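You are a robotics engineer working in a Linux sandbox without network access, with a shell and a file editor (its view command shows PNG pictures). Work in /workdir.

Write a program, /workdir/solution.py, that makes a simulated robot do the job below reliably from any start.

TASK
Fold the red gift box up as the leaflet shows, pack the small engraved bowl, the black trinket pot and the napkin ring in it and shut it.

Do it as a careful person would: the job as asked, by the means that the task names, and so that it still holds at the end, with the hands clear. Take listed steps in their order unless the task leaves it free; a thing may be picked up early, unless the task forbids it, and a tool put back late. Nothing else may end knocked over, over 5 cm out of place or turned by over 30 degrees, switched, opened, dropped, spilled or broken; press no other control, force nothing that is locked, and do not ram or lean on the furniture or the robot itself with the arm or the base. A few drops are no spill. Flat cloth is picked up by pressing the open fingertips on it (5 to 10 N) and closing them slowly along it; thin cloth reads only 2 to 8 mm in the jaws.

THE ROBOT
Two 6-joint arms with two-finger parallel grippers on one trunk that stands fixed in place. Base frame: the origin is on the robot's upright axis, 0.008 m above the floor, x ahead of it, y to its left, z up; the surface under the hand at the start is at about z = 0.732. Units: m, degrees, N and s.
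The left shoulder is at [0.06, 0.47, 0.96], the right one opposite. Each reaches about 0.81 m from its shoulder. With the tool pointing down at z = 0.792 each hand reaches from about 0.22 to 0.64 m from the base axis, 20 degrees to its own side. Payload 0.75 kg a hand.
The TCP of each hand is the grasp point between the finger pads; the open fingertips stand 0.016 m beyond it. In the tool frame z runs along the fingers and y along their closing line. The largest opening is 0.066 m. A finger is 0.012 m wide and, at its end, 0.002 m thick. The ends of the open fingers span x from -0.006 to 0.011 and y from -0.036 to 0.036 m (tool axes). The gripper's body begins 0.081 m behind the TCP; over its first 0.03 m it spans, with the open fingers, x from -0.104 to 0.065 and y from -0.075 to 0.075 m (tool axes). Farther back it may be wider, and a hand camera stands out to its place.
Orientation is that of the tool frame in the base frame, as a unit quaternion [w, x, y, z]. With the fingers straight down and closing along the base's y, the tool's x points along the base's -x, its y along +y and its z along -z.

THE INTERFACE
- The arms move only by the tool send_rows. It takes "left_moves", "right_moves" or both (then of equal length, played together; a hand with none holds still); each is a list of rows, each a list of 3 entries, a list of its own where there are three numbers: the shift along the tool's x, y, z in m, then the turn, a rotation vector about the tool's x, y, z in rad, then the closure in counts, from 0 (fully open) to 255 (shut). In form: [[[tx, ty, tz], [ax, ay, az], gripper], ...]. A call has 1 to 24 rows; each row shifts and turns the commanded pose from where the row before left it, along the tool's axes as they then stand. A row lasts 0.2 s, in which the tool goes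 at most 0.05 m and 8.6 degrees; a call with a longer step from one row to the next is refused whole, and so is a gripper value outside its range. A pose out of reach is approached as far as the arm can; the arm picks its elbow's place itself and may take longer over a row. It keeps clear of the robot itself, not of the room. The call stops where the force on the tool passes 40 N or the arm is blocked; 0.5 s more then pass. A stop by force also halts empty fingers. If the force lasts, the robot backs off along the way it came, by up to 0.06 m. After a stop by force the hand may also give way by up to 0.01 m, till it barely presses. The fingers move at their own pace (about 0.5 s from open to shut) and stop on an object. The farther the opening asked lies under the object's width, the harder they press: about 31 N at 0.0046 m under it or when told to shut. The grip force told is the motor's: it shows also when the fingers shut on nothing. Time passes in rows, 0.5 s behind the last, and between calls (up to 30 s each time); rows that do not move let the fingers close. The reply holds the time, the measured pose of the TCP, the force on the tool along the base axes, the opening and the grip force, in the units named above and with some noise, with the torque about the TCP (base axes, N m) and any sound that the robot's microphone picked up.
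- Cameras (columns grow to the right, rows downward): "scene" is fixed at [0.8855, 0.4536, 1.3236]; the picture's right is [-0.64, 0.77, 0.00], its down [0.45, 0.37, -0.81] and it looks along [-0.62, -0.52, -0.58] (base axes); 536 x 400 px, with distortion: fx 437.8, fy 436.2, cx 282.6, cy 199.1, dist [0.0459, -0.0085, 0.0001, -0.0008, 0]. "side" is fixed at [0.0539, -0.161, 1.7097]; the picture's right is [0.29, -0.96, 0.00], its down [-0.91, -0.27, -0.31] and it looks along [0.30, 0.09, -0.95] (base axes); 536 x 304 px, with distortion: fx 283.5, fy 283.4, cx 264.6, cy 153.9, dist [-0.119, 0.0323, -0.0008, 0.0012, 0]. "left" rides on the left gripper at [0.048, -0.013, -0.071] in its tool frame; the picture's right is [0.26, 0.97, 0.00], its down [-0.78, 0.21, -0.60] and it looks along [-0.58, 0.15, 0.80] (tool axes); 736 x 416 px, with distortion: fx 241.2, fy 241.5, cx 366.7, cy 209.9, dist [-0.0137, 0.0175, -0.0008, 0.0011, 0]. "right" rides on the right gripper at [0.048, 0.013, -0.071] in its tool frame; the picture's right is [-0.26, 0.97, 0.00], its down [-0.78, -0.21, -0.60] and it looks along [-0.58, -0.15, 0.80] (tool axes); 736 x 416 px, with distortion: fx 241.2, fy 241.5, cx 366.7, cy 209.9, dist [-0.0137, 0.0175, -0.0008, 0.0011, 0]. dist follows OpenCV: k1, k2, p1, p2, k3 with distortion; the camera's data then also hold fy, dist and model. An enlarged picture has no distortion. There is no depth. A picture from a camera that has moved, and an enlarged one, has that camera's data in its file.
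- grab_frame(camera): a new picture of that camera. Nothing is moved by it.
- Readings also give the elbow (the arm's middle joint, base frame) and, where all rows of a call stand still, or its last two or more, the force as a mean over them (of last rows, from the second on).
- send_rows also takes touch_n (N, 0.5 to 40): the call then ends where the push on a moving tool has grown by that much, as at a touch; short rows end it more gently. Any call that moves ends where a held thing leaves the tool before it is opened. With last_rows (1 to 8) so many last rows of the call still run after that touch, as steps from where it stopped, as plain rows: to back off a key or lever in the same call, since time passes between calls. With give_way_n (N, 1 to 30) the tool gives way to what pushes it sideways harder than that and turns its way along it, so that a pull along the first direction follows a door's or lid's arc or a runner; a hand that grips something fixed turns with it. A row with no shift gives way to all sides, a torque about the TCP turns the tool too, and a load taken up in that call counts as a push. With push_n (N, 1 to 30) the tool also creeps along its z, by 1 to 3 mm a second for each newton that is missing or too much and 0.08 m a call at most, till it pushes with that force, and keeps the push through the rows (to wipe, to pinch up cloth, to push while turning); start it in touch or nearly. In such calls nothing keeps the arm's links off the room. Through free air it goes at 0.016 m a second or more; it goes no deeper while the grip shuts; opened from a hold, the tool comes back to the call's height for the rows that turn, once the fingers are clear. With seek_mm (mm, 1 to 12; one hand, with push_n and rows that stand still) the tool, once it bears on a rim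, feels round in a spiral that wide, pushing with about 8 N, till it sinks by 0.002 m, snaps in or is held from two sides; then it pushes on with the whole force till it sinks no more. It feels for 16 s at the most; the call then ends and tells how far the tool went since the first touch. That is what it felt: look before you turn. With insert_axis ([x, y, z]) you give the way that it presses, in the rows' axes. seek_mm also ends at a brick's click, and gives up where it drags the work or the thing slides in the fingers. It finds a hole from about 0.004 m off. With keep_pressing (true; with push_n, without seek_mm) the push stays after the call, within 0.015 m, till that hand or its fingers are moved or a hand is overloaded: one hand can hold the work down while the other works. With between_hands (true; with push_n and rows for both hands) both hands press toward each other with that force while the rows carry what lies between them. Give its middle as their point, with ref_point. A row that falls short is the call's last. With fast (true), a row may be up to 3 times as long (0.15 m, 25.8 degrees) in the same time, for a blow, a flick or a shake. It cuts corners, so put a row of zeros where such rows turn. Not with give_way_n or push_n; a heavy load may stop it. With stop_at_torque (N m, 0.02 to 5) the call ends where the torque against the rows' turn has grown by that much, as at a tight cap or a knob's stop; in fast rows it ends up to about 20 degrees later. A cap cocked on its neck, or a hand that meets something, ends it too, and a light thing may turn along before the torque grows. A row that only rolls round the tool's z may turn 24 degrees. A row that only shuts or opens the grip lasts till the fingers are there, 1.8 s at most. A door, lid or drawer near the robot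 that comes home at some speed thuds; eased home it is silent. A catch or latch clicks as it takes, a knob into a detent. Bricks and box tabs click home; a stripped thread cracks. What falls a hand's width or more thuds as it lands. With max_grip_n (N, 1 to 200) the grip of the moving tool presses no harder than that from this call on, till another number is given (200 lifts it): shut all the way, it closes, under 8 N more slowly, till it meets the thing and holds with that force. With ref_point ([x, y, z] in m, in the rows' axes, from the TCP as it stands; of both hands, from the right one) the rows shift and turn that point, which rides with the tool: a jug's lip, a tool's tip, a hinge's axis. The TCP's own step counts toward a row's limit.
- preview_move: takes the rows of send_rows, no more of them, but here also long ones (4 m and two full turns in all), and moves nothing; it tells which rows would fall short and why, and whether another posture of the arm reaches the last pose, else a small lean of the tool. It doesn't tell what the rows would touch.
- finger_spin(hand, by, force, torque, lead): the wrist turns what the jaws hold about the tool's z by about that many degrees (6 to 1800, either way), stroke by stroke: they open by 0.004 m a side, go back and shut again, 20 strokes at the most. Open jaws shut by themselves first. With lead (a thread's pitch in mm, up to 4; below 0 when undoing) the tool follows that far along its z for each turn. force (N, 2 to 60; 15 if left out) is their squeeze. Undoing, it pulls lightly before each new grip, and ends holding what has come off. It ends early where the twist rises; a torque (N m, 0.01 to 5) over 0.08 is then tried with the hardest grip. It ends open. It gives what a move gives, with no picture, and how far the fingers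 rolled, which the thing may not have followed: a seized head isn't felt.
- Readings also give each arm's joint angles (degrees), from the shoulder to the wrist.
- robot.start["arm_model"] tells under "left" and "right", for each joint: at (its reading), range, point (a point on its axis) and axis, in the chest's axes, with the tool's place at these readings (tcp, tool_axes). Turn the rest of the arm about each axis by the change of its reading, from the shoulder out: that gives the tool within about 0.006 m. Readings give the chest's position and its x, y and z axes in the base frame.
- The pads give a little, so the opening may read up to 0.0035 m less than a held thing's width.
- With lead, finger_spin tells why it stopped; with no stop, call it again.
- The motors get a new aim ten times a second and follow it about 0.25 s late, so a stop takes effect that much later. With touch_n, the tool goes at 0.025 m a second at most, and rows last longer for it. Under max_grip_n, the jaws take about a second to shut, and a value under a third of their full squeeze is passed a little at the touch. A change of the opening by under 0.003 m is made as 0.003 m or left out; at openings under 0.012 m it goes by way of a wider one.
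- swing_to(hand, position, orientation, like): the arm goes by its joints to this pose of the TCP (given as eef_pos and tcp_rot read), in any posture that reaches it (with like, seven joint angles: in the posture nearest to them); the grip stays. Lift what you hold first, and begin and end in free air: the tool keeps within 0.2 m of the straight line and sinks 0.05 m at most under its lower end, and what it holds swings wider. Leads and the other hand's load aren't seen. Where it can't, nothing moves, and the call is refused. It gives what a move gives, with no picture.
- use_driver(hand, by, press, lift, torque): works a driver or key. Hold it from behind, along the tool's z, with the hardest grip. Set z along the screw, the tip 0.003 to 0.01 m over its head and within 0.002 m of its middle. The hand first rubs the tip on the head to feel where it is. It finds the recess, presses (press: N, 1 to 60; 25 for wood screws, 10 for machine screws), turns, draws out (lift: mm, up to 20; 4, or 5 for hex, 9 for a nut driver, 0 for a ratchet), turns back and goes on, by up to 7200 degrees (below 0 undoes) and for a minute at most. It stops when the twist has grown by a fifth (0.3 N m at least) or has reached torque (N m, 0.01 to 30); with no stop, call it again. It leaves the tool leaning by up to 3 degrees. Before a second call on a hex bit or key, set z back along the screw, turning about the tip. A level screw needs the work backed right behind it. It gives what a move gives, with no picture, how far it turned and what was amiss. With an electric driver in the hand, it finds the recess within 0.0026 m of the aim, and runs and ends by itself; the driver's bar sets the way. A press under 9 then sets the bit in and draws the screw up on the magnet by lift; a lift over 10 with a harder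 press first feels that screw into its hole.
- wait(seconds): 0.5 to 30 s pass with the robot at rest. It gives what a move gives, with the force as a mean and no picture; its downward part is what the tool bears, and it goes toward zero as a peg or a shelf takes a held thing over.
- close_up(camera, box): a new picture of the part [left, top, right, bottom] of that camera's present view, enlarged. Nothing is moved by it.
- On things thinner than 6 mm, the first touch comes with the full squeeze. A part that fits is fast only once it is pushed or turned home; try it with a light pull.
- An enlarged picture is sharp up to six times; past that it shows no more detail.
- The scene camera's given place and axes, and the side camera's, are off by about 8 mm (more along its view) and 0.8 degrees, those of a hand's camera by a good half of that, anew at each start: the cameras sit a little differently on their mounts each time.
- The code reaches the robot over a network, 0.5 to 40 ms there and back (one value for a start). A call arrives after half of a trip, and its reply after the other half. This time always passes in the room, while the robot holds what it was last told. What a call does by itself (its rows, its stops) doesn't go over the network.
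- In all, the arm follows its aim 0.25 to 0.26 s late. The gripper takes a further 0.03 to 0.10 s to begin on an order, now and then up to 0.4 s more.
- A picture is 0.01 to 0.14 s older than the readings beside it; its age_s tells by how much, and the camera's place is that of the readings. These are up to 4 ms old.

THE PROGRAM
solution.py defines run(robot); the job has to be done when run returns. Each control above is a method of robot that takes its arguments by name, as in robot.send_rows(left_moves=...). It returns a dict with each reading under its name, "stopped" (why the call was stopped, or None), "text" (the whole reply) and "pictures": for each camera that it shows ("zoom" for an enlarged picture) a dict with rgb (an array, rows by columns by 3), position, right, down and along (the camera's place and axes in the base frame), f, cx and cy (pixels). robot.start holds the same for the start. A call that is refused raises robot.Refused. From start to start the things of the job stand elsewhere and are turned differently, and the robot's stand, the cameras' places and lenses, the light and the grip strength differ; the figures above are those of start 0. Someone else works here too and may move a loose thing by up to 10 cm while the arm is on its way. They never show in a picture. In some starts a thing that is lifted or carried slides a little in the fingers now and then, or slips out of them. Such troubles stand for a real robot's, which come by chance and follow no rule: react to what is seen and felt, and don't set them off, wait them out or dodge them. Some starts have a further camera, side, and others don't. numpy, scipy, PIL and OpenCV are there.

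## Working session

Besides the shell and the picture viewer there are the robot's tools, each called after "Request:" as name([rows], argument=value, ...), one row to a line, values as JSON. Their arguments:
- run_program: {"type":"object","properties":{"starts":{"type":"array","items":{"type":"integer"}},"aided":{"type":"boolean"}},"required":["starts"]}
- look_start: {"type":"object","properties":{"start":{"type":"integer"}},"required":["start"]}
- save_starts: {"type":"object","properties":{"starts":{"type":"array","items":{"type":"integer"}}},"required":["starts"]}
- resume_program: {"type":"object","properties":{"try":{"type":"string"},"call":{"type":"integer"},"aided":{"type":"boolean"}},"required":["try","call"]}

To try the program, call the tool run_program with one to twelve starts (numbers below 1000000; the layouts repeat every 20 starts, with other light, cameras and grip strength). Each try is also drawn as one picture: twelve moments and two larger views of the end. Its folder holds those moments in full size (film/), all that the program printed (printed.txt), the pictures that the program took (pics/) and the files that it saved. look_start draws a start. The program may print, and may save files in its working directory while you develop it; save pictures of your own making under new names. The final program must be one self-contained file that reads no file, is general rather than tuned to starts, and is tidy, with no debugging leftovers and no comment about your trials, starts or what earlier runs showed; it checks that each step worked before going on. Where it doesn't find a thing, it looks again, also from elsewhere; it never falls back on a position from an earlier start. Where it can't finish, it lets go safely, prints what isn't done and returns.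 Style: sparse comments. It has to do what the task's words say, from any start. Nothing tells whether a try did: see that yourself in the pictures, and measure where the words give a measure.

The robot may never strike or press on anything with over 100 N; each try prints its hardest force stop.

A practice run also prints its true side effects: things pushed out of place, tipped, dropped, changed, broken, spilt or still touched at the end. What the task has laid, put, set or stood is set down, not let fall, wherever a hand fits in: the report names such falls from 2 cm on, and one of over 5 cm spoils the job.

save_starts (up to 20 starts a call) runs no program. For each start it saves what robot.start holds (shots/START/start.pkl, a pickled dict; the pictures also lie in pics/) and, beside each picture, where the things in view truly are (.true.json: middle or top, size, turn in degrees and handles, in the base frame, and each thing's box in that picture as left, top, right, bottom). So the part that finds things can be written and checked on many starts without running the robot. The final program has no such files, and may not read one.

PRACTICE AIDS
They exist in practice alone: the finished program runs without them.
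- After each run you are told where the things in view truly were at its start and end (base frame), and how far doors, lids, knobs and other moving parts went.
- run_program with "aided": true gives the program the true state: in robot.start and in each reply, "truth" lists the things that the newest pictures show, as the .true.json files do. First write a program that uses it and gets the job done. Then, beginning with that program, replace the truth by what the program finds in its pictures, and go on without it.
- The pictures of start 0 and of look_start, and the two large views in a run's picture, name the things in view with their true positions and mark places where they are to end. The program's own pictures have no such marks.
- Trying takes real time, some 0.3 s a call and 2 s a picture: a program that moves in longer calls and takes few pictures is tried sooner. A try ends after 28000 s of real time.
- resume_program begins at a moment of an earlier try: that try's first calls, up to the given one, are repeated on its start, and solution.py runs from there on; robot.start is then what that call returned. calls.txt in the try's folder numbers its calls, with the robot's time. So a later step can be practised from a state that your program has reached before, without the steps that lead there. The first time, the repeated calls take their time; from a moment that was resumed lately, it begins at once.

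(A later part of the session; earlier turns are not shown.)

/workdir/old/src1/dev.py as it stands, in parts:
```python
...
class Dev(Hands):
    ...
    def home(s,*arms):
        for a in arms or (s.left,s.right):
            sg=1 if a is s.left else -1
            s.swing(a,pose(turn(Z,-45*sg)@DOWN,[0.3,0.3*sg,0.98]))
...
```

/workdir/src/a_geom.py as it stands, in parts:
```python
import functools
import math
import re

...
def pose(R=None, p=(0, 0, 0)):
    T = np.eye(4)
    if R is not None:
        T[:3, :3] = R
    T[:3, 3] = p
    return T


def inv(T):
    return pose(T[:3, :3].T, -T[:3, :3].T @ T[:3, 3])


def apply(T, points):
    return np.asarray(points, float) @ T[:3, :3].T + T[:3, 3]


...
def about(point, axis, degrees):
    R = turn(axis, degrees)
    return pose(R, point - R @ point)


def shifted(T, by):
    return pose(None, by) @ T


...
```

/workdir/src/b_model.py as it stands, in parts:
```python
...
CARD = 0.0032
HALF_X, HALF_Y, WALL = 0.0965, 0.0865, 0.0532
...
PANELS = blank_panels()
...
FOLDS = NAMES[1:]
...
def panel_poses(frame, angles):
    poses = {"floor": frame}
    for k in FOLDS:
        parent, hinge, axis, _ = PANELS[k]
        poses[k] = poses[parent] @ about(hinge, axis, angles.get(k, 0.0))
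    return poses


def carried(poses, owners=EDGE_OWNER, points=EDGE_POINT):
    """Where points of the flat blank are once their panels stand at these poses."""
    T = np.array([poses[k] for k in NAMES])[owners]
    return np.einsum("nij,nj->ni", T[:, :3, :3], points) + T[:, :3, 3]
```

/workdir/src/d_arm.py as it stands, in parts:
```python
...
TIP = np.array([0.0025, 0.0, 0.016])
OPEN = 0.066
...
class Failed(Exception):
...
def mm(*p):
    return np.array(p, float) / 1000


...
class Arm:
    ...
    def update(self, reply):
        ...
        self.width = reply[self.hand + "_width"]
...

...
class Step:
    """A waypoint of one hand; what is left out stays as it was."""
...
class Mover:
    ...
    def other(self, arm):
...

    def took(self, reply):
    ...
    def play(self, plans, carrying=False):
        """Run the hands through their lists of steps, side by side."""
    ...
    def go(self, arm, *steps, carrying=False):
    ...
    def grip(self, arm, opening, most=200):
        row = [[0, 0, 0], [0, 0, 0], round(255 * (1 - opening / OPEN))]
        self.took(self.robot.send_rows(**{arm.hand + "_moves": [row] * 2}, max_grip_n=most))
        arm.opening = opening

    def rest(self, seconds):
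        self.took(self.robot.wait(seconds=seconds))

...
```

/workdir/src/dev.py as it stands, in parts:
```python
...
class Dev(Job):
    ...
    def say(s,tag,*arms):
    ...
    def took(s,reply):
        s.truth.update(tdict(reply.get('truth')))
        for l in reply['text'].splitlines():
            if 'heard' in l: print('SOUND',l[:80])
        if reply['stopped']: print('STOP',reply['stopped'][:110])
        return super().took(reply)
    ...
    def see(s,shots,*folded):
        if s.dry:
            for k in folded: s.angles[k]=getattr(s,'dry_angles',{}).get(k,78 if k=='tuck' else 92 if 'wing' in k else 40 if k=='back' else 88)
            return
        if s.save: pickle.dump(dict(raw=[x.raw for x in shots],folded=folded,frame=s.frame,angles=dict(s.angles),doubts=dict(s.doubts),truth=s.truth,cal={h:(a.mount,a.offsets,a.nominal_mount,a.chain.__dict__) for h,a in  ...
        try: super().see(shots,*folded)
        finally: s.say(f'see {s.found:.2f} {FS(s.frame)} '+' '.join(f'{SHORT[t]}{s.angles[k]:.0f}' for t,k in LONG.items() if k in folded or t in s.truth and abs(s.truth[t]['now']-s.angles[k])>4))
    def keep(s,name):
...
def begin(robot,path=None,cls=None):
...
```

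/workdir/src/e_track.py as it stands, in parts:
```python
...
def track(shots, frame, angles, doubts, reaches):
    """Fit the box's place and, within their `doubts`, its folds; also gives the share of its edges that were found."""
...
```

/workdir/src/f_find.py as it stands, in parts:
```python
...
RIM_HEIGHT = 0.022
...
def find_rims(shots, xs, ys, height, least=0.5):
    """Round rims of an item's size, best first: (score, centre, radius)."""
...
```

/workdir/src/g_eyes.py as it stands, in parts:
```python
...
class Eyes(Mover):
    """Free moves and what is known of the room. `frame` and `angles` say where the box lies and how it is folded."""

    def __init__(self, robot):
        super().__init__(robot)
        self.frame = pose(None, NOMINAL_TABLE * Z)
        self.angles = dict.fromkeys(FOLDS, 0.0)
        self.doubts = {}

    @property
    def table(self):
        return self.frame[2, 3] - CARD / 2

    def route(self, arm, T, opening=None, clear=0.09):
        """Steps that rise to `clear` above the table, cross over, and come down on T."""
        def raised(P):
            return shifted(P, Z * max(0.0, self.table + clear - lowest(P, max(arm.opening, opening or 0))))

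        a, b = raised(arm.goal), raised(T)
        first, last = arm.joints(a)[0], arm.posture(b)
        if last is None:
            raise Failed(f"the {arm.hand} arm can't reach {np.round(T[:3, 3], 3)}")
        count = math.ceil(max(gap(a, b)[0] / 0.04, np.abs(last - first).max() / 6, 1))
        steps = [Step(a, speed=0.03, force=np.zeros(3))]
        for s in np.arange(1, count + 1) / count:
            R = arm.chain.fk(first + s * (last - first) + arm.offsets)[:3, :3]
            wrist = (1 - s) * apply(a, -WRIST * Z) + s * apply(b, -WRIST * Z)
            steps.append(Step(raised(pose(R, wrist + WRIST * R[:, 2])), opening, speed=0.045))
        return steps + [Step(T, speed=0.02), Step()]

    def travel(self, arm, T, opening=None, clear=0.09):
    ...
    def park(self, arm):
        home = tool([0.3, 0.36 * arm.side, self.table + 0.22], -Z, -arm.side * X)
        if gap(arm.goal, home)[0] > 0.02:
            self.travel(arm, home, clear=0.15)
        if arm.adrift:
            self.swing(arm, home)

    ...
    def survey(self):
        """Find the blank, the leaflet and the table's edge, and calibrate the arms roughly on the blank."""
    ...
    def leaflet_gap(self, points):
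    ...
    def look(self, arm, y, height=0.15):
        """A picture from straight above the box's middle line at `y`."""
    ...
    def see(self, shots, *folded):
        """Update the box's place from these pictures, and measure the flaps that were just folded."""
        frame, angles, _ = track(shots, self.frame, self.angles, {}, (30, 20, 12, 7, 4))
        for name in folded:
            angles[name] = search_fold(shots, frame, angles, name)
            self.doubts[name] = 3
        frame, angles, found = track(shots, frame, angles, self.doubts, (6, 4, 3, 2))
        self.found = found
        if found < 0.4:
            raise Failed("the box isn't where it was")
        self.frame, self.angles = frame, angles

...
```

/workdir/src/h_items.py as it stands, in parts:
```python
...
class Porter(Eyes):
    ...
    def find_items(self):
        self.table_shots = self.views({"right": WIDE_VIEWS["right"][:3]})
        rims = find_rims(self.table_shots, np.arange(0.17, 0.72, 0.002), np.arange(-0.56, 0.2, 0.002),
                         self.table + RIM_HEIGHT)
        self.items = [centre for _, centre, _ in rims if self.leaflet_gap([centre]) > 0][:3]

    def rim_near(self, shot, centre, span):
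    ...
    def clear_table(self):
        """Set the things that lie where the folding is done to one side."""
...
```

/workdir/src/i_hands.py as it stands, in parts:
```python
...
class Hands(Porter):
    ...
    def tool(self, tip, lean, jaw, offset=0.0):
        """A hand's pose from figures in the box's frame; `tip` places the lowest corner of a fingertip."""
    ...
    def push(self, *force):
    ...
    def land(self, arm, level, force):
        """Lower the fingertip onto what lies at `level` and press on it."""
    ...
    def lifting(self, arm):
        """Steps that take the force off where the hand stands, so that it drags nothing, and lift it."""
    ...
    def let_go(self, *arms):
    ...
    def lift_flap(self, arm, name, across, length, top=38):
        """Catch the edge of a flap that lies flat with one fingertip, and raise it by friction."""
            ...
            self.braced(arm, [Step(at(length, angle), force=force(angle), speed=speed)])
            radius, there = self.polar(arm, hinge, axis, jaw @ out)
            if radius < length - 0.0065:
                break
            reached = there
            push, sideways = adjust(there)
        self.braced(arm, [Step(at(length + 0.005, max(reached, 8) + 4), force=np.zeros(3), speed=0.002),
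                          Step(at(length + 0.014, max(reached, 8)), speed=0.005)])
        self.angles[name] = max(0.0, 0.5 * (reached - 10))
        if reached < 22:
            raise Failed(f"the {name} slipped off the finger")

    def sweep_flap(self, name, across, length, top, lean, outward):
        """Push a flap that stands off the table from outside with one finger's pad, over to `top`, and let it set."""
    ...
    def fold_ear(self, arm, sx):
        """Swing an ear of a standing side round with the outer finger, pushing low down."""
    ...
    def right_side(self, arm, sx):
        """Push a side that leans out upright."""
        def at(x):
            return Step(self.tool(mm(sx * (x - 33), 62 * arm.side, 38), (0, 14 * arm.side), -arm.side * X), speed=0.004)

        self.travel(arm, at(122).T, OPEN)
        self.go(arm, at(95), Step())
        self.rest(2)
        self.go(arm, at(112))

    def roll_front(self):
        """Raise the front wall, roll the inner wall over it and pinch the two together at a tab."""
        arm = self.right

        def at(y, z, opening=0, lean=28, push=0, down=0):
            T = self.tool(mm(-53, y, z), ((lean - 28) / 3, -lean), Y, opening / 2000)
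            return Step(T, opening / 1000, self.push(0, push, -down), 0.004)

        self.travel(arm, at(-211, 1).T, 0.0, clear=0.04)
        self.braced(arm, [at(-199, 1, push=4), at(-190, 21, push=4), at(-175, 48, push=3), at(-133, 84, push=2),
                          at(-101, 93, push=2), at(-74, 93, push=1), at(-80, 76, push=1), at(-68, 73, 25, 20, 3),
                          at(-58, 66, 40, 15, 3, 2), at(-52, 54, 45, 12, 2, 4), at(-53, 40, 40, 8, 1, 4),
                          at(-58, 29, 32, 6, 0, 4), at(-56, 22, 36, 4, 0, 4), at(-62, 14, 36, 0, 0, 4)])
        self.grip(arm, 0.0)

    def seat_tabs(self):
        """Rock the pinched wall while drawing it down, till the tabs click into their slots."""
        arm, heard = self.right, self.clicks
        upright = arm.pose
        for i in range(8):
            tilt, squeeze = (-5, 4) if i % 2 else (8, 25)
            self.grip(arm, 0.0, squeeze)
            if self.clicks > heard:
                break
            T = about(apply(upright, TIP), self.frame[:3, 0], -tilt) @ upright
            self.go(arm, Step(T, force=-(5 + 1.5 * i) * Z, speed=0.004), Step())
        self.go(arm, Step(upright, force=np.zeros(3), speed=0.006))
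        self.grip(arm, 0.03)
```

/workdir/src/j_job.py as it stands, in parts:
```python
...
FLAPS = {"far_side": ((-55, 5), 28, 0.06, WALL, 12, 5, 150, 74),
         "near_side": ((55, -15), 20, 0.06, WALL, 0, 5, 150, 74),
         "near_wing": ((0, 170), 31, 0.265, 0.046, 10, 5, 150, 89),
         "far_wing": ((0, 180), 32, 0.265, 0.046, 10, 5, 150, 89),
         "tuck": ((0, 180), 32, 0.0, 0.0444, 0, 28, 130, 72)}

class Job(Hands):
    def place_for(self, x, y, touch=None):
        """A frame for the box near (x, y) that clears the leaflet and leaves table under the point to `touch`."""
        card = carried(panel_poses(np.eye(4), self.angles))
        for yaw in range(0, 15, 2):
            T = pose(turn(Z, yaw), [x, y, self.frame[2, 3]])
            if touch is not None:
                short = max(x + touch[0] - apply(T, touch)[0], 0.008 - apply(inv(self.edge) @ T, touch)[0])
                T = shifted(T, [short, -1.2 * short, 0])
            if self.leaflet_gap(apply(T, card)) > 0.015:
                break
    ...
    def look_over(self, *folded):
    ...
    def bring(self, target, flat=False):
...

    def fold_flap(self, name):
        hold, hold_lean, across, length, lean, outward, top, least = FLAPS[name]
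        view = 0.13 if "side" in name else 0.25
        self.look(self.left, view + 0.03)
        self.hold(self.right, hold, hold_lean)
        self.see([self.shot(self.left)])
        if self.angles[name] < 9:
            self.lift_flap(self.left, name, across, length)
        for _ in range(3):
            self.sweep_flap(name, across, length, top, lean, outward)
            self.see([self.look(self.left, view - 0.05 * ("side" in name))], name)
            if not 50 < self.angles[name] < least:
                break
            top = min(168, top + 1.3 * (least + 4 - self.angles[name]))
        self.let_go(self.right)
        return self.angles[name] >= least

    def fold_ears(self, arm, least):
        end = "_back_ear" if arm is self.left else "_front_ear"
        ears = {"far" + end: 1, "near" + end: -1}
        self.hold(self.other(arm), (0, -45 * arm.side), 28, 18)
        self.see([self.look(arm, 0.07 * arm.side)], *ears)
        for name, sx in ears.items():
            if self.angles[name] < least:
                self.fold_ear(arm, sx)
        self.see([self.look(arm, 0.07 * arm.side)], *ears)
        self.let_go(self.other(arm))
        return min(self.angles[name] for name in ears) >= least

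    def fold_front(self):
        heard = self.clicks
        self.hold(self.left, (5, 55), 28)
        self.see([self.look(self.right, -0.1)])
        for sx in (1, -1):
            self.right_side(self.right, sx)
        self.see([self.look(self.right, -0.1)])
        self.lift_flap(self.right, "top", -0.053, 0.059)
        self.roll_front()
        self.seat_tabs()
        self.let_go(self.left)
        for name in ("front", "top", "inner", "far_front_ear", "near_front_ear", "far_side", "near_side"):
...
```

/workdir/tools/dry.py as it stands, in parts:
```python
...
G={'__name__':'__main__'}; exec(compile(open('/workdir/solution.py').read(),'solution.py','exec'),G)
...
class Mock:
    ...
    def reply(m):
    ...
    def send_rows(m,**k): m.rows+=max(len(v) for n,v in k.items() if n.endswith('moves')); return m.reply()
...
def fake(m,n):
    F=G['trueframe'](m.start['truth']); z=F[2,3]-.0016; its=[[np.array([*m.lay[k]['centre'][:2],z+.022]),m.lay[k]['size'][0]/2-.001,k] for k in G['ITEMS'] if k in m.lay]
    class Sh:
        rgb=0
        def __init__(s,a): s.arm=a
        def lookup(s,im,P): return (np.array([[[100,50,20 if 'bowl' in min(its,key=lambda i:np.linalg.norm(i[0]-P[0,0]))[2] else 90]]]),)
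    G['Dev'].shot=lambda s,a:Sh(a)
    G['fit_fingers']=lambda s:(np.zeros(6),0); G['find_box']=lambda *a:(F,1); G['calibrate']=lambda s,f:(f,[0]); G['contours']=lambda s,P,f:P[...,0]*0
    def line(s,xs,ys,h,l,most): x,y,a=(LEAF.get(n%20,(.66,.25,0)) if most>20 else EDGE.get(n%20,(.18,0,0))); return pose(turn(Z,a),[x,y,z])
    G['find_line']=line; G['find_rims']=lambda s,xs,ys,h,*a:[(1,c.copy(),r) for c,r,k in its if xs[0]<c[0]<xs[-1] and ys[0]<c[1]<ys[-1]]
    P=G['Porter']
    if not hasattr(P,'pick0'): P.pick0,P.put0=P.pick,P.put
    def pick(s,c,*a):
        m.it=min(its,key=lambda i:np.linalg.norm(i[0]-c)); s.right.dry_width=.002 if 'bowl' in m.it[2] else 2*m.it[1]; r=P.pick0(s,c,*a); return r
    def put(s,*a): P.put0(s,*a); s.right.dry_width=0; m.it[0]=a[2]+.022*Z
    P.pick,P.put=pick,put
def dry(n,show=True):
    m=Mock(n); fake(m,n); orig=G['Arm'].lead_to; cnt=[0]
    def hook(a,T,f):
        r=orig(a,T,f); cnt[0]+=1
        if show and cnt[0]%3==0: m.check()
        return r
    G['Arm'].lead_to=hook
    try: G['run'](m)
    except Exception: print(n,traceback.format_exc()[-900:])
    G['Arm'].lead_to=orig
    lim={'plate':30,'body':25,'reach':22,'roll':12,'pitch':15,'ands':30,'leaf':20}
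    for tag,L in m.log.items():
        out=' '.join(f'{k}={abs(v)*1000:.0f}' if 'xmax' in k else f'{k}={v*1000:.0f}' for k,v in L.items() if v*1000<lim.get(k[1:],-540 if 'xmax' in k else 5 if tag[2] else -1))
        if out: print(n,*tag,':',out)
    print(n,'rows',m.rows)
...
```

```bash
cd /workdir
python3 - <<'E'
p='src/i_hands.py'; s=open(p).read()
a=s.index("    def seat_tabs(self):")
s=s[:a]+'''    def seat_tabs(self):
        """Rock the pinched wall: outward, the tabs ride over the floor to their slots; inward, they click home."""
        arm, heard = self.right, self.clicks
        upright = arm.goal
        for tilt in (10, 12, 14, 16):
            self.grip(arm, 0.0)
            if arm.width > 0.005:
                self.go(arm, *[Step(about(apply(arm.pose, TIP), self.frame[:3, 0], s * tilt) @ arm.pose, force=np.zeros(3),
                                    speed=0.004) for s in (1, 1, 1, -1, -1, -1, 0)])
            self.grip(arm, 0.034)
            if self.clicks > heard:
                return True
            self.go(arm, Step(upright, speed=0.004))
        return False

    def hold_wall(self, y, lean, force):
        """Press on the top of the finished front wall, with the fingertips across its creases."""
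        self.travel(self.right, self.tool(mm(0, y, 66), (0, -lean), X), 0.0, clear=0.075)
        self.land(self.right, WALL + CARD / 2, force)

    def crease_back(self):
        """Raise the back wall by the lid's near wing, which leaves the lid's own crease straight."""
        arm, tilt = self.left, self.angles["near_wing"] - 90
        T = self.tool(mm(-92 + 0.44 * tilt, 205, 25), (0, 0), -X)
        T = about(apply(T, TIP), self.frame[:3, 1], tilt) @ about(apply(T, TIP), self.frame[:3, 0], -30) @ T

        def at(back):
            return about(apply(self.frame, HALF_Y * Y), self.frame[:3, 0], back) @ T

        self.travel(arm, at(self.angles["back"]), 0.026)
        self.grip(arm, 0.0)
        self.go(arm, *[Step(at(back), speed=0.008) for back in np.linspace(self.angles["back"], 56, 9)])
        self.rest(7)
        self.go(arm, *[Step(at(back), speed=0.008) for back in (42, 28)])
        self.grip(arm, 0.026)
        self.go(arm, arm.goal @ pose(None, -0.05 * Z))

    def on_lid(self, back, lid, out=None, lean=None, down=0, speed=0.008):
        """A step for the left fingertip: on the lid's outside, `out` mm from its crease, or else under its far edge."""
        T = panel_poses(np.eye(4), {"back": back, "lid": lid})["lid"]
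        tip = apply(T, mm(0, 139.7 + out, -1.6)) if out else apply(T, mm(0, 304.8, 0)) - 0.035 * Z
        lean = lean or np.interp(tip[2], [0.02, 0.12], [32, 42])
        return Step(self.tool(tip, (-8, lean), Y), 0.0, -down * Z, speed)

    def raise_lid(self):
        """Push the back wall upright by the lid's far edge."""
        arm, back = self.left, self.angles["back"] + 0.75 * self.angles["lid"]
        steps = [self.on_lid(b, min(10, b / 4)) for b in np.linspace(back - 3, 60, 6)]
        self.travel(arm, shifted(steps[0].T, self.push(0, 0.025, 0)), 0.0, clear=self.tallest + 0.02)
        self.go(arm, *steps, self.on_lid(75, 14, 135), self.on_lid(88, 16, 135))

    def on_tuck(self, lid, tuck):
        T = panel_poses(np.eye(4), {"back": 88, "lid": lid, "tuck": tuck})["tuck"]
        tip = apply(T, mm(0, 333, -1.6)) - mm(0, 9.3, 3.7)
        return Step(self.tool(tip, (0, -22), X), 0.0, self.push(0, 2.5, 0), 0.003)

    def tuck_in(self):
        """Fold the upright lid down while the right hand steers its flap in behind the front wall."""
        left, right = self.left, self.right

        def lid(angle, down):
            return [self.on_lid(88, angle, 60, 35, down, 0.003), Step()]

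        self.go(left, self.on_lid(88, 34, 130, 45), self.on_lid(88, 47, 130, 45, 0, 0.005),
                self.on_lid(88, 58, 130, 42, 0, 0.005), self.on_lid(88, 64, 110, 38, 1, 0.003), *lid(69, 3))
        self.go(right, *self.lifting(right)[:2], self.tool(mm(0, -106, 62), (0, -35), X),
                self.tool(mm(0, -104, 82), (0, -22), X), self.on_tuck(69, 90), self.on_tuck(69, 105), Step())
        self.play({right: [self.on_tuck(75, 105), Step(), self.on_tuck(79, 103)], left: lid(75, 3) + lid(79, 3) + lid(82, 5)})
        self.go(right, Step(self.tool(mm(0, -115, 66), (0, -22), X), force=np.zeros(3)))
        self.go(left, *lid(92, 4), *lid(92, 9), *lid(92, 14))
        self.rest(7)
        self.let_go(left)
'''
s=s.replace("""                          at(-58, 29, 32, 6, 0, 4), at(-56, 22, 36, 4, 0, 4), at(-62, 14, 36, 0, 0, 4)])
        self.grip(arm, 0.0)
""","""                          at(-58, 29, 32, 6, 0, 4), at(-56, 22, 36, 4, 0, 4), at(-62, 14, 36, 0, 0, 4)])
""")
s=s.replace("""        self.angles[name] = max(0.0, 0.5 * (reached - 10))
        if reached < 22:
            raise Failed(f"the {name} slipped off the finger")
""","""        self.angles[name] = max(0.0, 0.5 * (reached - 10))
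""")
s=s.replace("""        self.go(arm, at(95), Step())
""","""        self.go(arm, at(92), Step())
""")
open(p,'w').write(s)

p='src/e_track.py'; s=open(p).read()
s+='''

def search_lid(shots, frame, angles):
    """The angles of back wall and lid at which the box covers the red of the pictures best."""
    reds = [((2 * shot.red - 1) * (1 - shot.fingers))[::2, ::2] for shot in shots]
    views = [inv(shot.camera) for shot in shots]

    def cover(back, lid):
        poses = panel_poses(frame, {**angles, "back": back, "lid": lid})
        outlines = [PANELS[k][3] @ T[:3, :2].T + T[:3, 3] for k, T in poses.items()]
        score = 0
        for shot, view, red in zip(shots, views, reds):
            mask = np.zeros(red.shape, np.uint8)
            pixels = np.round(shot.pixels(apply(view, np.vstack(outlines))) / 2).astype(np.int32)
            for corners in np.split(pixels, np.cumsum([len(outline) for outline in outlines[:-1]])):
                cv2.fillPoly(mask, [corners], 1)
            score += red[mask > 0].sum()
        return score

    back, lid = max(itertools.product(range(0, 91, 10), range(0, 91, 10)), key=lambda pair: cover(*pair))
    return max(itertools.product(range(back - 12, min(back + 13, 91), 2), range(lid - 14, lid + 15, 2)),
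               key=lambda pair: cover(*pair))
'''
open(p,'w').write(s)
p='src/a_geom.py'; s=open(p).read(); s=s.replace("import functools\n","import functools\nimport itertools\n"); open(p,'w').write(s)

p='src/g_eyes.py'; s=open(p).read()
s=s.replace('''    def route(self, arm, T, opening=None''','''    @property
    def tallest(self):
        return carried(panel_poses(np.eye(4), self.angles))[:, 2].max()

    def route(self, arm, T, opening=None''')
s=s.replace("self.travel(arm, home, clear=0.15)","self.travel(arm, home, clear=max(0.15, arm.side * (self.tallest + 0.03)))")
s=s.replace('''        frame, angles, _ = track(shots, self.frame, self.angles, {}, (30, 20, 12, 7, 4))
''','''        lid = {name: self.doubts.get(name, 0.01) for name in ("back", "lid")}
        frame, angles, _ = track(shots, self.frame, self.angles, lid, (30, 20, 12, 7, 4))
''')
open(p,'w').write(s)

p='src/j_job.py'; s=open(p).read()
a=s.index("    def fold_flap(self, name):")
s=s[:a]+'''    def fold_flap(self, name):
        hold, hold_lean, across, length, lean, outward, top, least = FLAPS[name]
        view = 0.1 if "side" in name else 0.25
        self.look(self.left, view + 0.05)
        self.hold(self.right, hold, hold_lean)
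        self.see([self.shot(self.left)], name)
        for _ in range(6):
            if self.angles[name] >= least:
                break
            if self.angles[name] < 9:
                self.lift_flap(self.left, name, across, length)
            else:
                top = min(168, top + 1.3 * (least + 4 - self.angles[name])) if self.angles[name] > 60 else top
                self.sweep_flap(name, across, length, top, lean, outward)
            self.see([self.look(self.left, view)], name)
        self.let_go(self.right)
        return self.angles[name] >= least

    def fold_ears(self, arm, least):
        end = "_back_ear" if arm is self.left else "_front_ear"
        ears = {"far" + end: 1, "near" + end: -1}
        if self.angles["front"] > 80:
            self.hold_wall(-83, 20, 20)
        else:
            self.hold(self.other(arm), (0, -45 * arm.side), 28, 18)
        self.see([self.look(arm, 0.07 * arm.side)], *ears)
        for name, sx in ears.items():
            if self.angles[name] < least:
                self.fold_ear(arm, sx)
        self.see([self.look(arm, 0.07 * arm.side)], *ears)
        self.let_go(self.other(arm))
        return min(self.angles[name] for name in ears) >= least

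    def fold_front(self):
        self.hold(self.left, (5, 55), 28)
        self.see([self.look(self.right, -0.1)])
        for sx in (1, -1):
            self.right_side(self.right, sx)
        for _ in range(4):
            self.see([self.look(self.right, -0.1)], "top")
            if self.angles["top"] > 12:
                break
            self.lift_flap(self.right, "top", -0.053, 0.059, 55)
        self.roll_front()
        locked = self.seat_tabs()
        self.let_go(self.left)
        for name in ("front", "top", "inner", "far_front_ear", "near_front_ear", "far_side", "near_side"):
            self.angles[name], self.doubts[name] = 89.5, 0.3
        self.look_over()
        return locked

    def see_lid(self):
        """Measure the back wall and the lid from the side."""
        x, y, _ = self.frame[:3, 3]
        self.park(self.left)
        shots = [self.view(self.left, 0.25, y + out, 0.23, -10, 5, heading) for out, heading in ((0.25, -40), (0.17, -20))]
        self.angles["back"], self.angles["lid"] = search_lid(shots, self.frame, self.angles)
        self.doubts["back"] = self.doubts["lid"] = 2
        self.see(shots)
        self.park(self.left)

    def raise_back(self):
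        self.hold(self.right, (0, -15), 18)
        self.see([self.look(self.left, 0.2)])
        self.crease_back()
        self.see_lid()
        self.raise_lid()
        self.rest(7)
        self.go(self.left, *[self.on_lid(back, 10) for back in (70, 55, 40, 28)])
        self.see_lid()
        self.let_go(self.right)
        return self.angles["back"] > 30

    def packed(self):
        """The middles of the rims that show in the box."""
        shots = [self.look(self.right, y) for y in (-0.06, -0.01)]
        self.see(shots)
        xs, ys = (np.arange(v - 0.11, v + 0.11, 0.001) for v in self.frame[:2, 3])
        rims = find_rims(shots, xs, ys, self.table + CARD + RIM_HEIGHT, 0.42)
        return [centre for _, centre, _ in rims if np.abs(apply(inv(self.frame), centre)).max() < 0.08]

    def pack(self):
        self.find_items()
        packed = self.packed()
        self.items = sorted(self.items[:3 - len(packed)], key=lambda centre: centre[1])
        while self.items:
            held, opening = self.pick(self.items[-1])
            self.items.pop()
            spots = apply(self.frame, SPOTS if opening > 0.03 else SPOTS[::-1])
            spot = max(spots, key=lambda spot: min([0.06] + [np.linalg.norm((spot - c)[:2]) for c in packed]))
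            self.put(held, opening, spot, 0.066, packed)
            packed = self.packed()
        return len(packed) >= 3

    def shut(self):
        self.hold_wall(-87, 35, 13)
        self.see_lid()
        self.raise_lid()
        self.tuck_in()
        self.park(self.right)
        self.rest(10)
        self.see_lid()
        return self.angles["back"] + self.angles["lid"] > 175
'''
s=s.replace('''

class Job(Hands):''','''
SPOTS = np.array([mm(-50, 28, 1.6), mm(50, 28, 1.6), mm(0, -28, 1.6)])


class Job(Hands):''')
open(p,'w').write(s)
p='src/h_items.py'; s=open(p).read()
s=s.replace("""        self.items = [centre for _, centre, _ in rims if self.leaflet_gap([centre]) > 0][:3]""",
"""        self.items = [centre for _, centre, _ in rims
                      if self.leaflet_gap([centre]) > 0 and np.abs(apply(inv(self.frame), centre)).max() > 0.09][:3]""")
open(p,'w').write(s)
p='tools/dry.py'; s=open(p).read()
s=s.replace("    P=G['Porter']\n","    G['search_lid']=lambda *a:m.s.lids.pop(0)\n    P=G['Porter']\n")
open(p,'w').write(s)
E
cat > src/x.py <<'E'
from dev import *  # BUILD-DROP
class D(Dev):
    lids=None
    def rest(s,t): super().rest(t); s.say('rest')
def run(robot):
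    s=begin(robot,'070_start100/d',cls=D); L,R=s.left,s.right
    if s.dry: s.survey(); s.clear_table(); s.frame=s.place_for(.392,.02); s.angles.update({k:88 for k in FOLDS if 'side' in k or 'ear' in k}); s.lids=[(16,0),(41,3),(41,3),(88,92)]; s.dry_angles={'top':20}
    s.phase='f'; s.fold_front(); s.fold_ears(L,86); s.keep('e')
    s.phase='nw'; s.look_over(); s.bring(s.place_for(.388,-.07,mm(-143,265,0))); s.fold_flap('near_wing')
    s.phase='fw'; s.look_over(); s.bring(s.place_for(.355,-.07)); s.fold_flap('far_wing'); s.phase='k'; s.fold_flap('tuck'); s.keep('f')
    s.phase='b'; s.raise_back(); s.keep('g')
    s.phase='p'; print(s.pack()); s.keep('h')
    s.phase='s'; print(s.shut())
E
python3 - <<'E'
p='/workdir/src/dev.py'; s=open(p).read()
s=s.replace("""            for k in folded: s.angles[k]=getattr(s,'dry_angles',{}).get(k,78 if k=='tuck' else 92 if 'wing' in k else 40 if k=='back' else 88)
""","""            seen=s.__dict__.setdefault('dry_seen',{})
            for k in folded:
                seen[k]=seen.get(k,0)+1
                s.angles[k]=([0,20] if k=='top' else [0,85,85,90] if 'ear' in k else [0,15,78 if k=='tuck' else 92 if 'wing' in k else 86])[:seen[k]][-1]
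""")
s=s.replace("t in s.truth and abs(s.truth[t]['now']-s.angles[k])>4))","t in s.truth and abs(s.truth[t]['now']-s.angles[k])>4 and abs(s.angles[k])>.5 or k in('back','lid') and s.angles['back']>3))")
open(p,'w').write(s)
E
./b '[0,12]' | grep -v 'fing=.$'
```

```text
0 Traceback (most recent call last):
  File "/workdir/tools/dry.py", line 76, in dry
    try: G['run'](m)
         ~~~~~~~~^^^
  File "solution.py", line 1558, in run
    s.phase='p'; print(s.pack()); s.keep('h')
                       ~~~~~~^^
  File "solution.py", line 1441, in pack
    held, opening = self.pick(self.items[-1])
                    ~~~~~~~~~^^^^^^^^^^^^^^^^
  File "/workdir/tools/dry.py", line 66, in pick
    m.it=min(its,key=lambda i:np.linalg.norm(i[0]-c)); s.right.dry_width=.002 if 'bowl' in m.it[2] else 2*m.it[1]; r=P.pick0(s,c,*a); return r
                                                                                                                     ~~~~~~~^^^^^^^^
  File "solution.py", line 1014, in pick
    raise Failed("the fingers missed a thing")
Failed: the fingers missed a thing

0 f hold  : lbody=23
0 f view  : lbody=23
0 f right_side travel : lbody=23 lfing=2 rreach=22
0 f right_side  : lbody=23
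0 f lift_flap  : lbody=23
0 f roll_front  : lbody=23
0 f seat_tabs  : lbody=23 rbody=23 hands=27
0 nw view  : rbody=23
0 nw hold  : rbody=23
0 nw lift_flap  : lplate=27 rbody=23
0 nw sweep_flap  : rbody=23 hands=25
0 nw fold_flap  : rbody=23
0 fw view  : lplate=22 rbody=24
0 fw drag  : lplate=22
0 fw hold  : rbody=24
0 fw lift_flap  : rbody=24
0 fw sweep_flap  : rbody=24 hands=19
0 k view  : rbody=24
0 k hold  : rbody=24
0 k lift_flap  : rbody=24
0 k sweep_flap  : rbody=24 hands=30
0 k fold_flap  : rbody=24
0 b hold  : rbody=24
0 b view  : rbody=24
0 b crease_back  : lplate=21 rbody=24
0 b raise_lid  : lbody=17 rbody=24
0 b raise_back  : rbody=24
0 rows 2173
12     ~~~~~~~~^^^
  File "solution.py", line 1553, in run
    if s.dry: s.survey(); s.clear_table(); s.frame=s.place_for(.392,.02); s.angles.update({k:88 for k in FOLDS if 'side' in k or 'ear' in k}); s.lids=[(16,0),(41,3),(41,3),(88,92)]; s.dry_angles={'top':20}
                          ~~~~~~~~~~~~~^^
  File "solution.py", line 1047, in clear_table
    self.put(*self.pick(self.items[i]), foot, 0.035, others)
              ~~~~~~~~~^^^^^^^^^^^^^^^
  File "/workdir/tools/dry.py", line 66, in pick
    m.it=min(its,key=lambda i:np.linalg.norm(i[0]-c)); s.right.dry_width=.002 if 'bowl' in m.it[2] else 2*m.it[1]; r=P.pick0(s,c,*a); return r
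                                                                                                                     ~~~~~~~^^^^^^^^
  File "solution.py", line 1014, in pick
    raise Failed("the fingers missed a thing")
Failed: the fingers missed a thing

12 rows 345
```

```bash
cd /workdir && python3 - <<'E'
p='src/d_arm.py'; s=open(p).read()
s=s.replace("""        row = [[0, 0, 0], [0, 0, 0], round(255 * (1 - opening / OPEN))]
        self.took(self.robot.send_rows(**{arm.hand + "_moves": [row] * 2}, max_grip_n=most))
        arm.opening = opening
""","""        arm.opening = opening
        row = [[0, 0, 0], [0, 0, 0], round(255 * (1 - opening / OPEN))]
        self.took(self.robot.send_rows(**{arm.hand + "_moves": [row] * 2}, max_grip_n=most))
""")
open(p,'w').write(s)
p='tools/dry.py'; s=open(p).read()
s=s.replace("lim={'plate':30,'body':25,'reach':22,'roll':12,'pitch':15,'ands':30,'leaf':20}","lim={'plate':20,'body':16,'reach':15,'roll':8,'pitch':15,'ands':25,'leaf':15}")
open(p,'w').write(s)
E
./b '[0,12]' | grep -v 'fing=.$'
```

```text
True
True
0 fw sweep_flap  : hands=19
0 b raise_lid  : lbody=14
0 p put  : rbody=9
0 s raise_lid  : lbody=10
0 rows 2739
True
True
12  put  : rpitch=15
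12 f right_side travel : lfing=2 rreach=2
12 f right_side  : rreach=6
12 fw sweep_flap  : hands=19
12 b raise_lid  : lbody=14
12 p put  : rbody=13
12 s raise_lid  : lbody=7
12 rows 2836
```

```bash
cd /workdir && sed -i 's/"far_wing": ((0, 180), 32,/"far_wing": ((-15, 172), 31,/' src/j_job.py && ./bb
```

```text
(no output)
```

Request:
resume_program(try="070_start100", call=214, aided=true)

```text
start 100: the program crashed; ended at 817 s after 189 calls; force stops 0; side effects: bx box is still touched; picture: runs/074_start100/film.png
truly, at the start (base frame, m): red gift box middle [0.295, 0.002, 0.733], turned -30.0 degrees; small engraved bowl middle [0.301, -0.364, 0.745], turned 70.0 degrees; red gift box inside top [0.295, 0.003, 0.735], turned -30.0 degrees; black trinket pot middle [0.313, -0.259, 0.744], turned -58.0 degrees; napkin ring middle [0.485, -0.27, 0.744], turned -1.0 degrees; red gift box back wall middle [0.351, 0.1, 0.733], turned to -0.0 degrees (shut 90.0, open 0.0); red gift box right side middle [0.401, -0.06, 0.733], turned to 0.0 degrees (shut 90.0, open 0.0); red gift box right back ear middle [0.457, 0.038, 0.733], turned to 0.0 degrees (shut 90.0, open 0.0); red gift box left side middle [0.188, 0.063, 0.733], turned to 0.0 degrees (shut 90.0, open 0.0); red gift box left back ear middle [0.244, 0.161, 0.733], turned to 0.0 degrees (shut 90.0, open 0.0); red gift box lid middle [0.405, 0.193, 0.733], turned to 0.0 degrees (shut 90.0, open 0.0); red gift box front wall middle [0.238, -0.096, 0.733], turned to -0.0 degrees (shut 90.0, open 0.0); red gift box right lid wing middle [0.504, 0.14, 0.733], turned to 0.0 degrees (shut 90.0, open 0.0); red gift box right front ear middle [0.345, -0.157, 0.733], turned to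 -0.0 degrees (shut 90.0, open 0.0); red gift box wall top middle [0.223, -0.122, 0.733], turned to -0.0 degrees (shut 90.0, open 0.0); red gift box inner wall middle [0.208, -0.148, 0.733], turned to -0.0 degrees (shut 90.0, open 0.0)
truly, at the end (base frame, m): red gift box middle [0.349, -0.078, 0.733], turned 2.0 degrees; small engraved bowl middle [0.301, -0.364, 0.745], turned 70.0 degrees; red gift box inside top [0.349, -0.076, 0.735], turned 2.0 degrees; black trinket pot middle [0.393, -0.392, 0.744], turned -58.0 degrees; napkin ring middle [0.485, -0.372, 0.744], turned -1.0 degrees; red gift box left lid wing middle [0.249, 0.143, 0.754], turned to 89.4 degrees (shut 90.0, open 0.0); red gift box inner wall middle [0.352, -0.158, 0.761], turned to 92.9 degrees (shut 90.0, open 0.0); red gift box front wall middle [0.352, -0.165, 0.76], turned to 89.5 degrees (shut 90.0, open 0.0); red gift box wall top middle [0.352, -0.161, 0.787], turned to 86.3 degrees (shut 90.0, open 0.0); red gift box left front ear middle [0.285, -0.164, 0.76], turned to 89.6 degrees (shut 90.0, open 0.0); red gift box right front ear middle [0.42, -0.159, 0.761], turned to 89.6 degrees (shut 90.0, open 0.0); red gift box left side middle [0.252, -0.082, 0.76], turned to 89.3 degrees (shut 90.0, open 0.0); red gift box right side middle [0.446, -0.074, 0.76], turned to 89.0 degrees (shut 90.0, open 0.0); red gift box lid middle [0.341, 0.143, 0.734], turned to -0.0 degrees (shut 90.0, open 0.0); red gift box right back ear middle [0.414, 0.006, 0.761], turned to 92.4 degrees (shut 90.0, open 0.0); red gift box left back ear middle [0.278, 0.005, 0.76], turned to 86.1 degrees (shut 90.0, open 0.0)
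truly, parts that move: red gift box back wall turns from 90 (shut) to 0 (open) degrees: -0 at the start, -0.9 to 0.1 on the way, 0 at the end; red gift box right side turns from 90 (shut) to 0 (open) degrees: 0 at the start, 0 to 91.1 on the way, 89 at the end; red gift box right back ear turns from 90 (shut) to 0 (open) degrees: 0 at the start, 0 to 156 on the way, 92.4 at the end; red gift box left side turns from 90 (shut) to 0 (open) degrees: 0 at the start, 0 to 92 on the way, 89.3 at the end; red gift box left back ear turns from 90 (shut) to 0 (open) degrees: 0 at the start, 0 to 86.3 on the way, 86.1 at the end; red gift box lid turns from 90 (shut) to 0 (open) degrees: 0 at the start, -0.1 to 0.2 on the way, -0 at the end; red gift box front wall turns from 90 (shut) to 0 (open) degrees: -0 at the start, -0 to 90.5 on the way, 89.5 at the end; red gift box right lid wing turns from 90 (shut) to 0 (open) degrees: 0 at the start, 0 to 156.5 on the way, 92.6 at the end
=386,11,733y-1 fBE=83 fFE=88 fS=74 nBE=86 nFE=86 nS=83 pot=393,-392,744 ring=485,-372,744
221 rest | fS=91
225 rest | fS=84 nS=92
228 see 0.77 392,14,732y-0 T2 fS78 | nS=88
243 see 0.81 392,15,732y-0 T21 fS79 | I=2 T=17 box=386,12,733y-1
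SOUND heard: click, click
264 see 0.93 390,19,732y-0 T90 I90 | F=90 I=100 T=79 box=386,14,734y-1 fFE=90 fS=89 nFE=90 nS=89
268 see 0.94 389,17,732y-0 T90 I90 nBE87 fBE84 | B=-1 I=96 T=84 box=385,12,734y-1t1
271 rest | B=0 I=94 T=86 box=385,11,734y-1 fBE=155
274 see 0.95 389,16,732y-0 nBE87 fBE93 | I=93 fBE=92
KEEP e 275
279 see 0.90 389,15,732y-1  | box=384,10,734y-1
287 see 0.91 386,-69,732y0  | box=380,-73,734y-1
292 see 0.91 385,-67,732y0 nW-2 | 
303 see 0.86 382,-71,732y-0 nW5 | box=376,-77,734y-1 nW=6
315 see 0.92 380,-72,732y-1 nW15 | box=375,-78,734y-1 nW=20
319 rest | nW=151
322 see 0.88 382,-73,732y-1 nW89 | nW=90
327 see 0.89 381,-74,732y-1  | 
335 see 0.89 352,-70,732y-0  | box=346,-74,734y-1 nW=89
340 see 0.91 351,-69,732y-0 fW-1 | 
352 see 0.91 358,-68,732y3 fW8 | box=352,-74,734y2 fW=13
362 see 0.90 359,-69,732y3 fW10 | fW=20
366 rest | fW=156
369 see 0.90 358,-69,732y3 fW93 | fW=93
375 see 0.91 357,-69,732y3 K-5 | box=352,-75,734y2
389 see 0.91 356,-71,732y3 K20 | K=19 box=350,-76,734y2
393 rest | K=127 box=350,-77,734y2
397 see 0.88 355,-71,732y3 K77 | K=75
KEEP f 398
402 see 0.90 355,-72,732y3  | box=349,-78,733y2
Traceback (most recent call last):
  File "solution.py", line 1557, in run
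    s.phase='b'; s.raise_back(); s.keep('g')
                 ~~~~~~~~~~~~^^
  File "solution.py", line 1419, in raise_back
    self.crease_back()
    ~~~~~~~~~~~~~~~~^^
  File "solution.py", line 1269, in crease_back
    self.travel(arm, at(self.angles["back"]), 0.026)
    ~~~~~~~~~~~^^^^^^^^^^^^^^^^^^^^^^^^^^^^^^^^^^^^^
  File "solution.py", line 863, in travel
    self.go(arm, *self.route(arm, T, opening, clear))
    ~~~~~~~^^^^^^^^^^^^^^^^^^^^^^^^^^^^^^^^^^^^^^^^^^
  File "solution.py", line 487, in go
    self.play({arm: [s if isinstance(s, Step) else Step(s) for s in steps]}, carrying)
    ~~~~~~~~~^^^^^^^^^^^^^^^^^^^^^^^^^^^^^^^^^^^^^^^^^^^^^^^^^^^^^^^^^^^^^^^^^^^^^^^^^
  File "solution.py", line 442, in play
    raise Failed(stop or "a pose was out of reach")
<run_path>.Failed: a pose was out of reach
```

```bash
cd /workdir && sed -i 's/if self.angles\[name\] < 9:/if self.angles[name] < 7:/' src/j_job.py && cat > src/x.py <<'E'
from dev import *  # BUILD-DROP
class D(Dev):
    def rest(s,t): super().rest(t); s.say('rest')
def run(robot):
    s=begin(robot,'074_start100/f',cls=D); L,R=s.left,s.right
    if s.dry: s.survey(); s.clear_table(); s.frame=s.place_for(.392,.02); s.angles.update({k:88 for k in FOLDS if k not in('back','lid')}); s.lids=[(16,0),(41,3),(41,3),(88,92)]
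    s.look_over(); s.bring(s.place_for(.388,-.07,mm(-143,265,0)))
    s.phase='b'; s.raise_back(); s.keep('g')
    s.phase='p'; print(s.pack()); s.keep('h')
    s.phase='s'; print(s.shut())
E
python3 - <<'E'
p='/workdir/src/dev.py'; s=open(p).read()
s=s.replace("""        if reply['stopped']: print(""","""        if 'out of reach' in reply['text']: print('REACH',reply['text'][:260])
        if reply['stopped']: print(""")
s=s.replace("abs(s.angles[k])>.5 or","abs(s.angles[k])>.5 and s.doubts.get(k,0)!=.3 or")
open(p,'w').write(s)
E
./b '[0]' q
```

```text
True
True
0 rows 1642
```

Request:
resume_program(try="074_start100", call=398, aided=true)

```text
start 100: the program ran to its end; ended at 1167 s after 151 calls; force stops 0; side effects: none; picture: runs/075_start100/film.png
truly, at the start (base frame, m): red gift box middle [0.295, 0.002, 0.733], turned -30.0 degrees; small engraved bowl middle [0.301, -0.364, 0.745], turned 70.0 degrees; red gift box inside top [0.295, 0.003, 0.735], turned -30.0 degrees; black trinket pot middle [0.313, -0.259, 0.744], turned -58.0 degrees; napkin ring middle [0.485, -0.27, 0.744], turned -1.0 degrees; red gift box back wall middle [0.351, 0.1, 0.733], turned to -0.0 degrees (shut 90.0, open 0.0); red gift box right side middle [0.401, -0.06, 0.733], turned to 0.0 degrees (shut 90.0, open 0.0); red gift box right back ear middle [0.457, 0.038, 0.733], turned to 0.0 degrees (shut 90.0, open 0.0); red gift box left side middle [0.188, 0.063, 0.733], turned to 0.0 degrees (shut 90.0, open 0.0); red gift box left back ear middle [0.244, 0.161, 0.733], turned to 0.0 degrees (shut 90.0, open 0.0); red gift box lid middle [0.405, 0.193, 0.733], turned to 0.0 degrees (shut 90.0, open 0.0); red gift box front wall middle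 [0.238, -0.096, 0.733], turned to -0.0 degrees (shut 90.0, open 0.0); red gift box right lid wing middle [0.504, 0.14, 0.733], turned to 0.0 degrees (shut 90.0, open 0.0); red gift box right front ear middle [0.345, -0.157, 0.733], turned to -0.0 degrees (shut 90.0, open 0.0); red gift box wall top middle [0.223, -0.122, 0.733], turned to -0.0 degrees (shut 90.0, open 0.0); red gift box inner wall middle [0.208, -0.148, 0.733], turned to -0.0 degrees (shut 90.0, open 0.0)
truly, at the end (base frame, m): red gift box middle [0.38, -0.074, 0.733], turned -1.0 degrees; small engraved bowl middle [0.376, -0.103, 0.748], turned 112.0 degrees; black trinket pot middle [0.427, -0.043, 0.747], turned 108.0 degrees; napkin ring middle [0.329, -0.038, 0.747], turned -46.0 degrees; red gift box wall top middle [0.379, -0.157, 0.787], turned to 86.2 degrees (shut 90.0, open 0.0); red gift box left front ear middle [0.311, -0.156, 0.76], turned to 89.6 degrees (shut 90.0, open 0.0); red gift box front wall middle [0.379, -0.161, 0.76], turned to 89.5 degrees (shut 90.0, open 0.0); red gift box inner wall middle [0.379, -0.154, 0.761], turned to 93.0 degrees (shut 90.0, open 0.0); red gift box lid flap middle [0.379, -0.149, 0.759], turned to 85.7 degrees (shut 90.0, open 0.0); red gift box right front ear middle [0.446, -0.159, 0.76], turned to 89.6 degrees (shut 90.0, open 0.0); red gift box left side middle [0.284, -0.072, 0.76], turned to 89.9 degrees (shut 90.0, open 0.0); red gift box left lid wing middle [0.288, -0.068, 0.763], turned to 88.9 degrees (shut 90.0, open 0.0); red gift box lid middle [0.38, -0.067, 0.784], turned to 94.0 degrees (shut 90.0, open 0.0); red gift box right lid wing middle [0.472, -0.071, 0.763], turned to 91.4 degrees (shut 90.0, open 0.0); red gift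 box right side middle [0.477, -0.076, 0.76], turned to 89.6 degrees (shut 90.0, open 0.0); red gift box left back ear middle [0.314, 0.011, 0.76], turned to 89.5 degrees (shut 90.0, open 0.0)
truly, parts that move: red gift box back wall turns from 90 (shut) to 0 (open) degrees: -0 at the start, -0.9 to 90.5 on the way, 87.7 at the end; red gift box right side turns from 90 (shut) to 0 (open) degrees: 0 at the start, 0 to 91.1 on the way, 89.6 at the end; red gift box right back ear turns from 90 (shut) to 0 (open) degrees: 0 at the start, 0 to 156 on the way, 89.5 at the end; red gift box left side turns from 90 (shut) to 0 (open) degrees: 0 at the start, 0 to 92 on the way, 89.9 at the end; red gift box left back ear turns from 90 (shut) to 0 (open) degrees: 0 at the start, 0 to 89.6 on the way, 89.5 at the end; red gift box lid turns from 90 (shut) to 0 (open) degrees: 0 at the start, -0.9 to 94 on the way, 94 at the end; red gift box front wall turns from 90 (shut) to 0 (open) degrees: -0 at the start, -0 to 90.5 on the way, 89.5 at the end; red gift box right lid wing turns from 90 (shut) to 0 (open) degrees: 0 at the start, 0 to 156.5 on the way, 91.4 at the end
402 see 0.92 355,-74,732y3  | F=90 I=93 K=75 T=86 bowl=301,-364,745 box=349,-78,734y2 fBE=92 fFE=90 fS=89 fW=93 nBE=86 nFE=90 nS=89 nW=89 pot=393,-392,744 ring=485,-372,744
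410 see 0.92 384,-70,732y0  | box=378,-74,734y-1 nS=90
418 see 0.92 387,-69,732y-0  | box=380,-74,734y-1
422 see 0.91 387,-68,732y-0  | box=380,-74,733y-1
427 rest | B=52 L=4 nBE=87 nW=90
436 see 0.95 386,-70,732y-0 B17 L2 | B=19 L=-1 nBE=86
443 rest | B=90 L=13 nBE=87
452 see 0.92 387,-71,732y-0 B38 L3 | B=41 L=0 nBE=86
KEEP g 455
466 see 0.90 387,-71,732y-0 B38 L3 | B=40
482 see 0.89 386,-71,732y-0 B38 L3 | bowl=376,-103,748
498 see 0.89 386,-71,732y-0 B38 L3 | ring=329,-38,747
517 see 0.88 387,-71,732y-0 B38 L3 fBE92 | fBE=87 pot=427,-44,747
True
KEEP h 517
524 see 0.94 386,-71,732y-0 B38 L3 | 
537 rest | B=90 K=87 L=93 fBE=92 fW=91 nBE=90 pot=427,-43,747
540 rest | B=88 K=86 L=94 fBE=90 fS=90 nW=89
547 see 0.92 386,-71,732y-0 B89 L91 K75 nBE84 fBE84 | 
True
```

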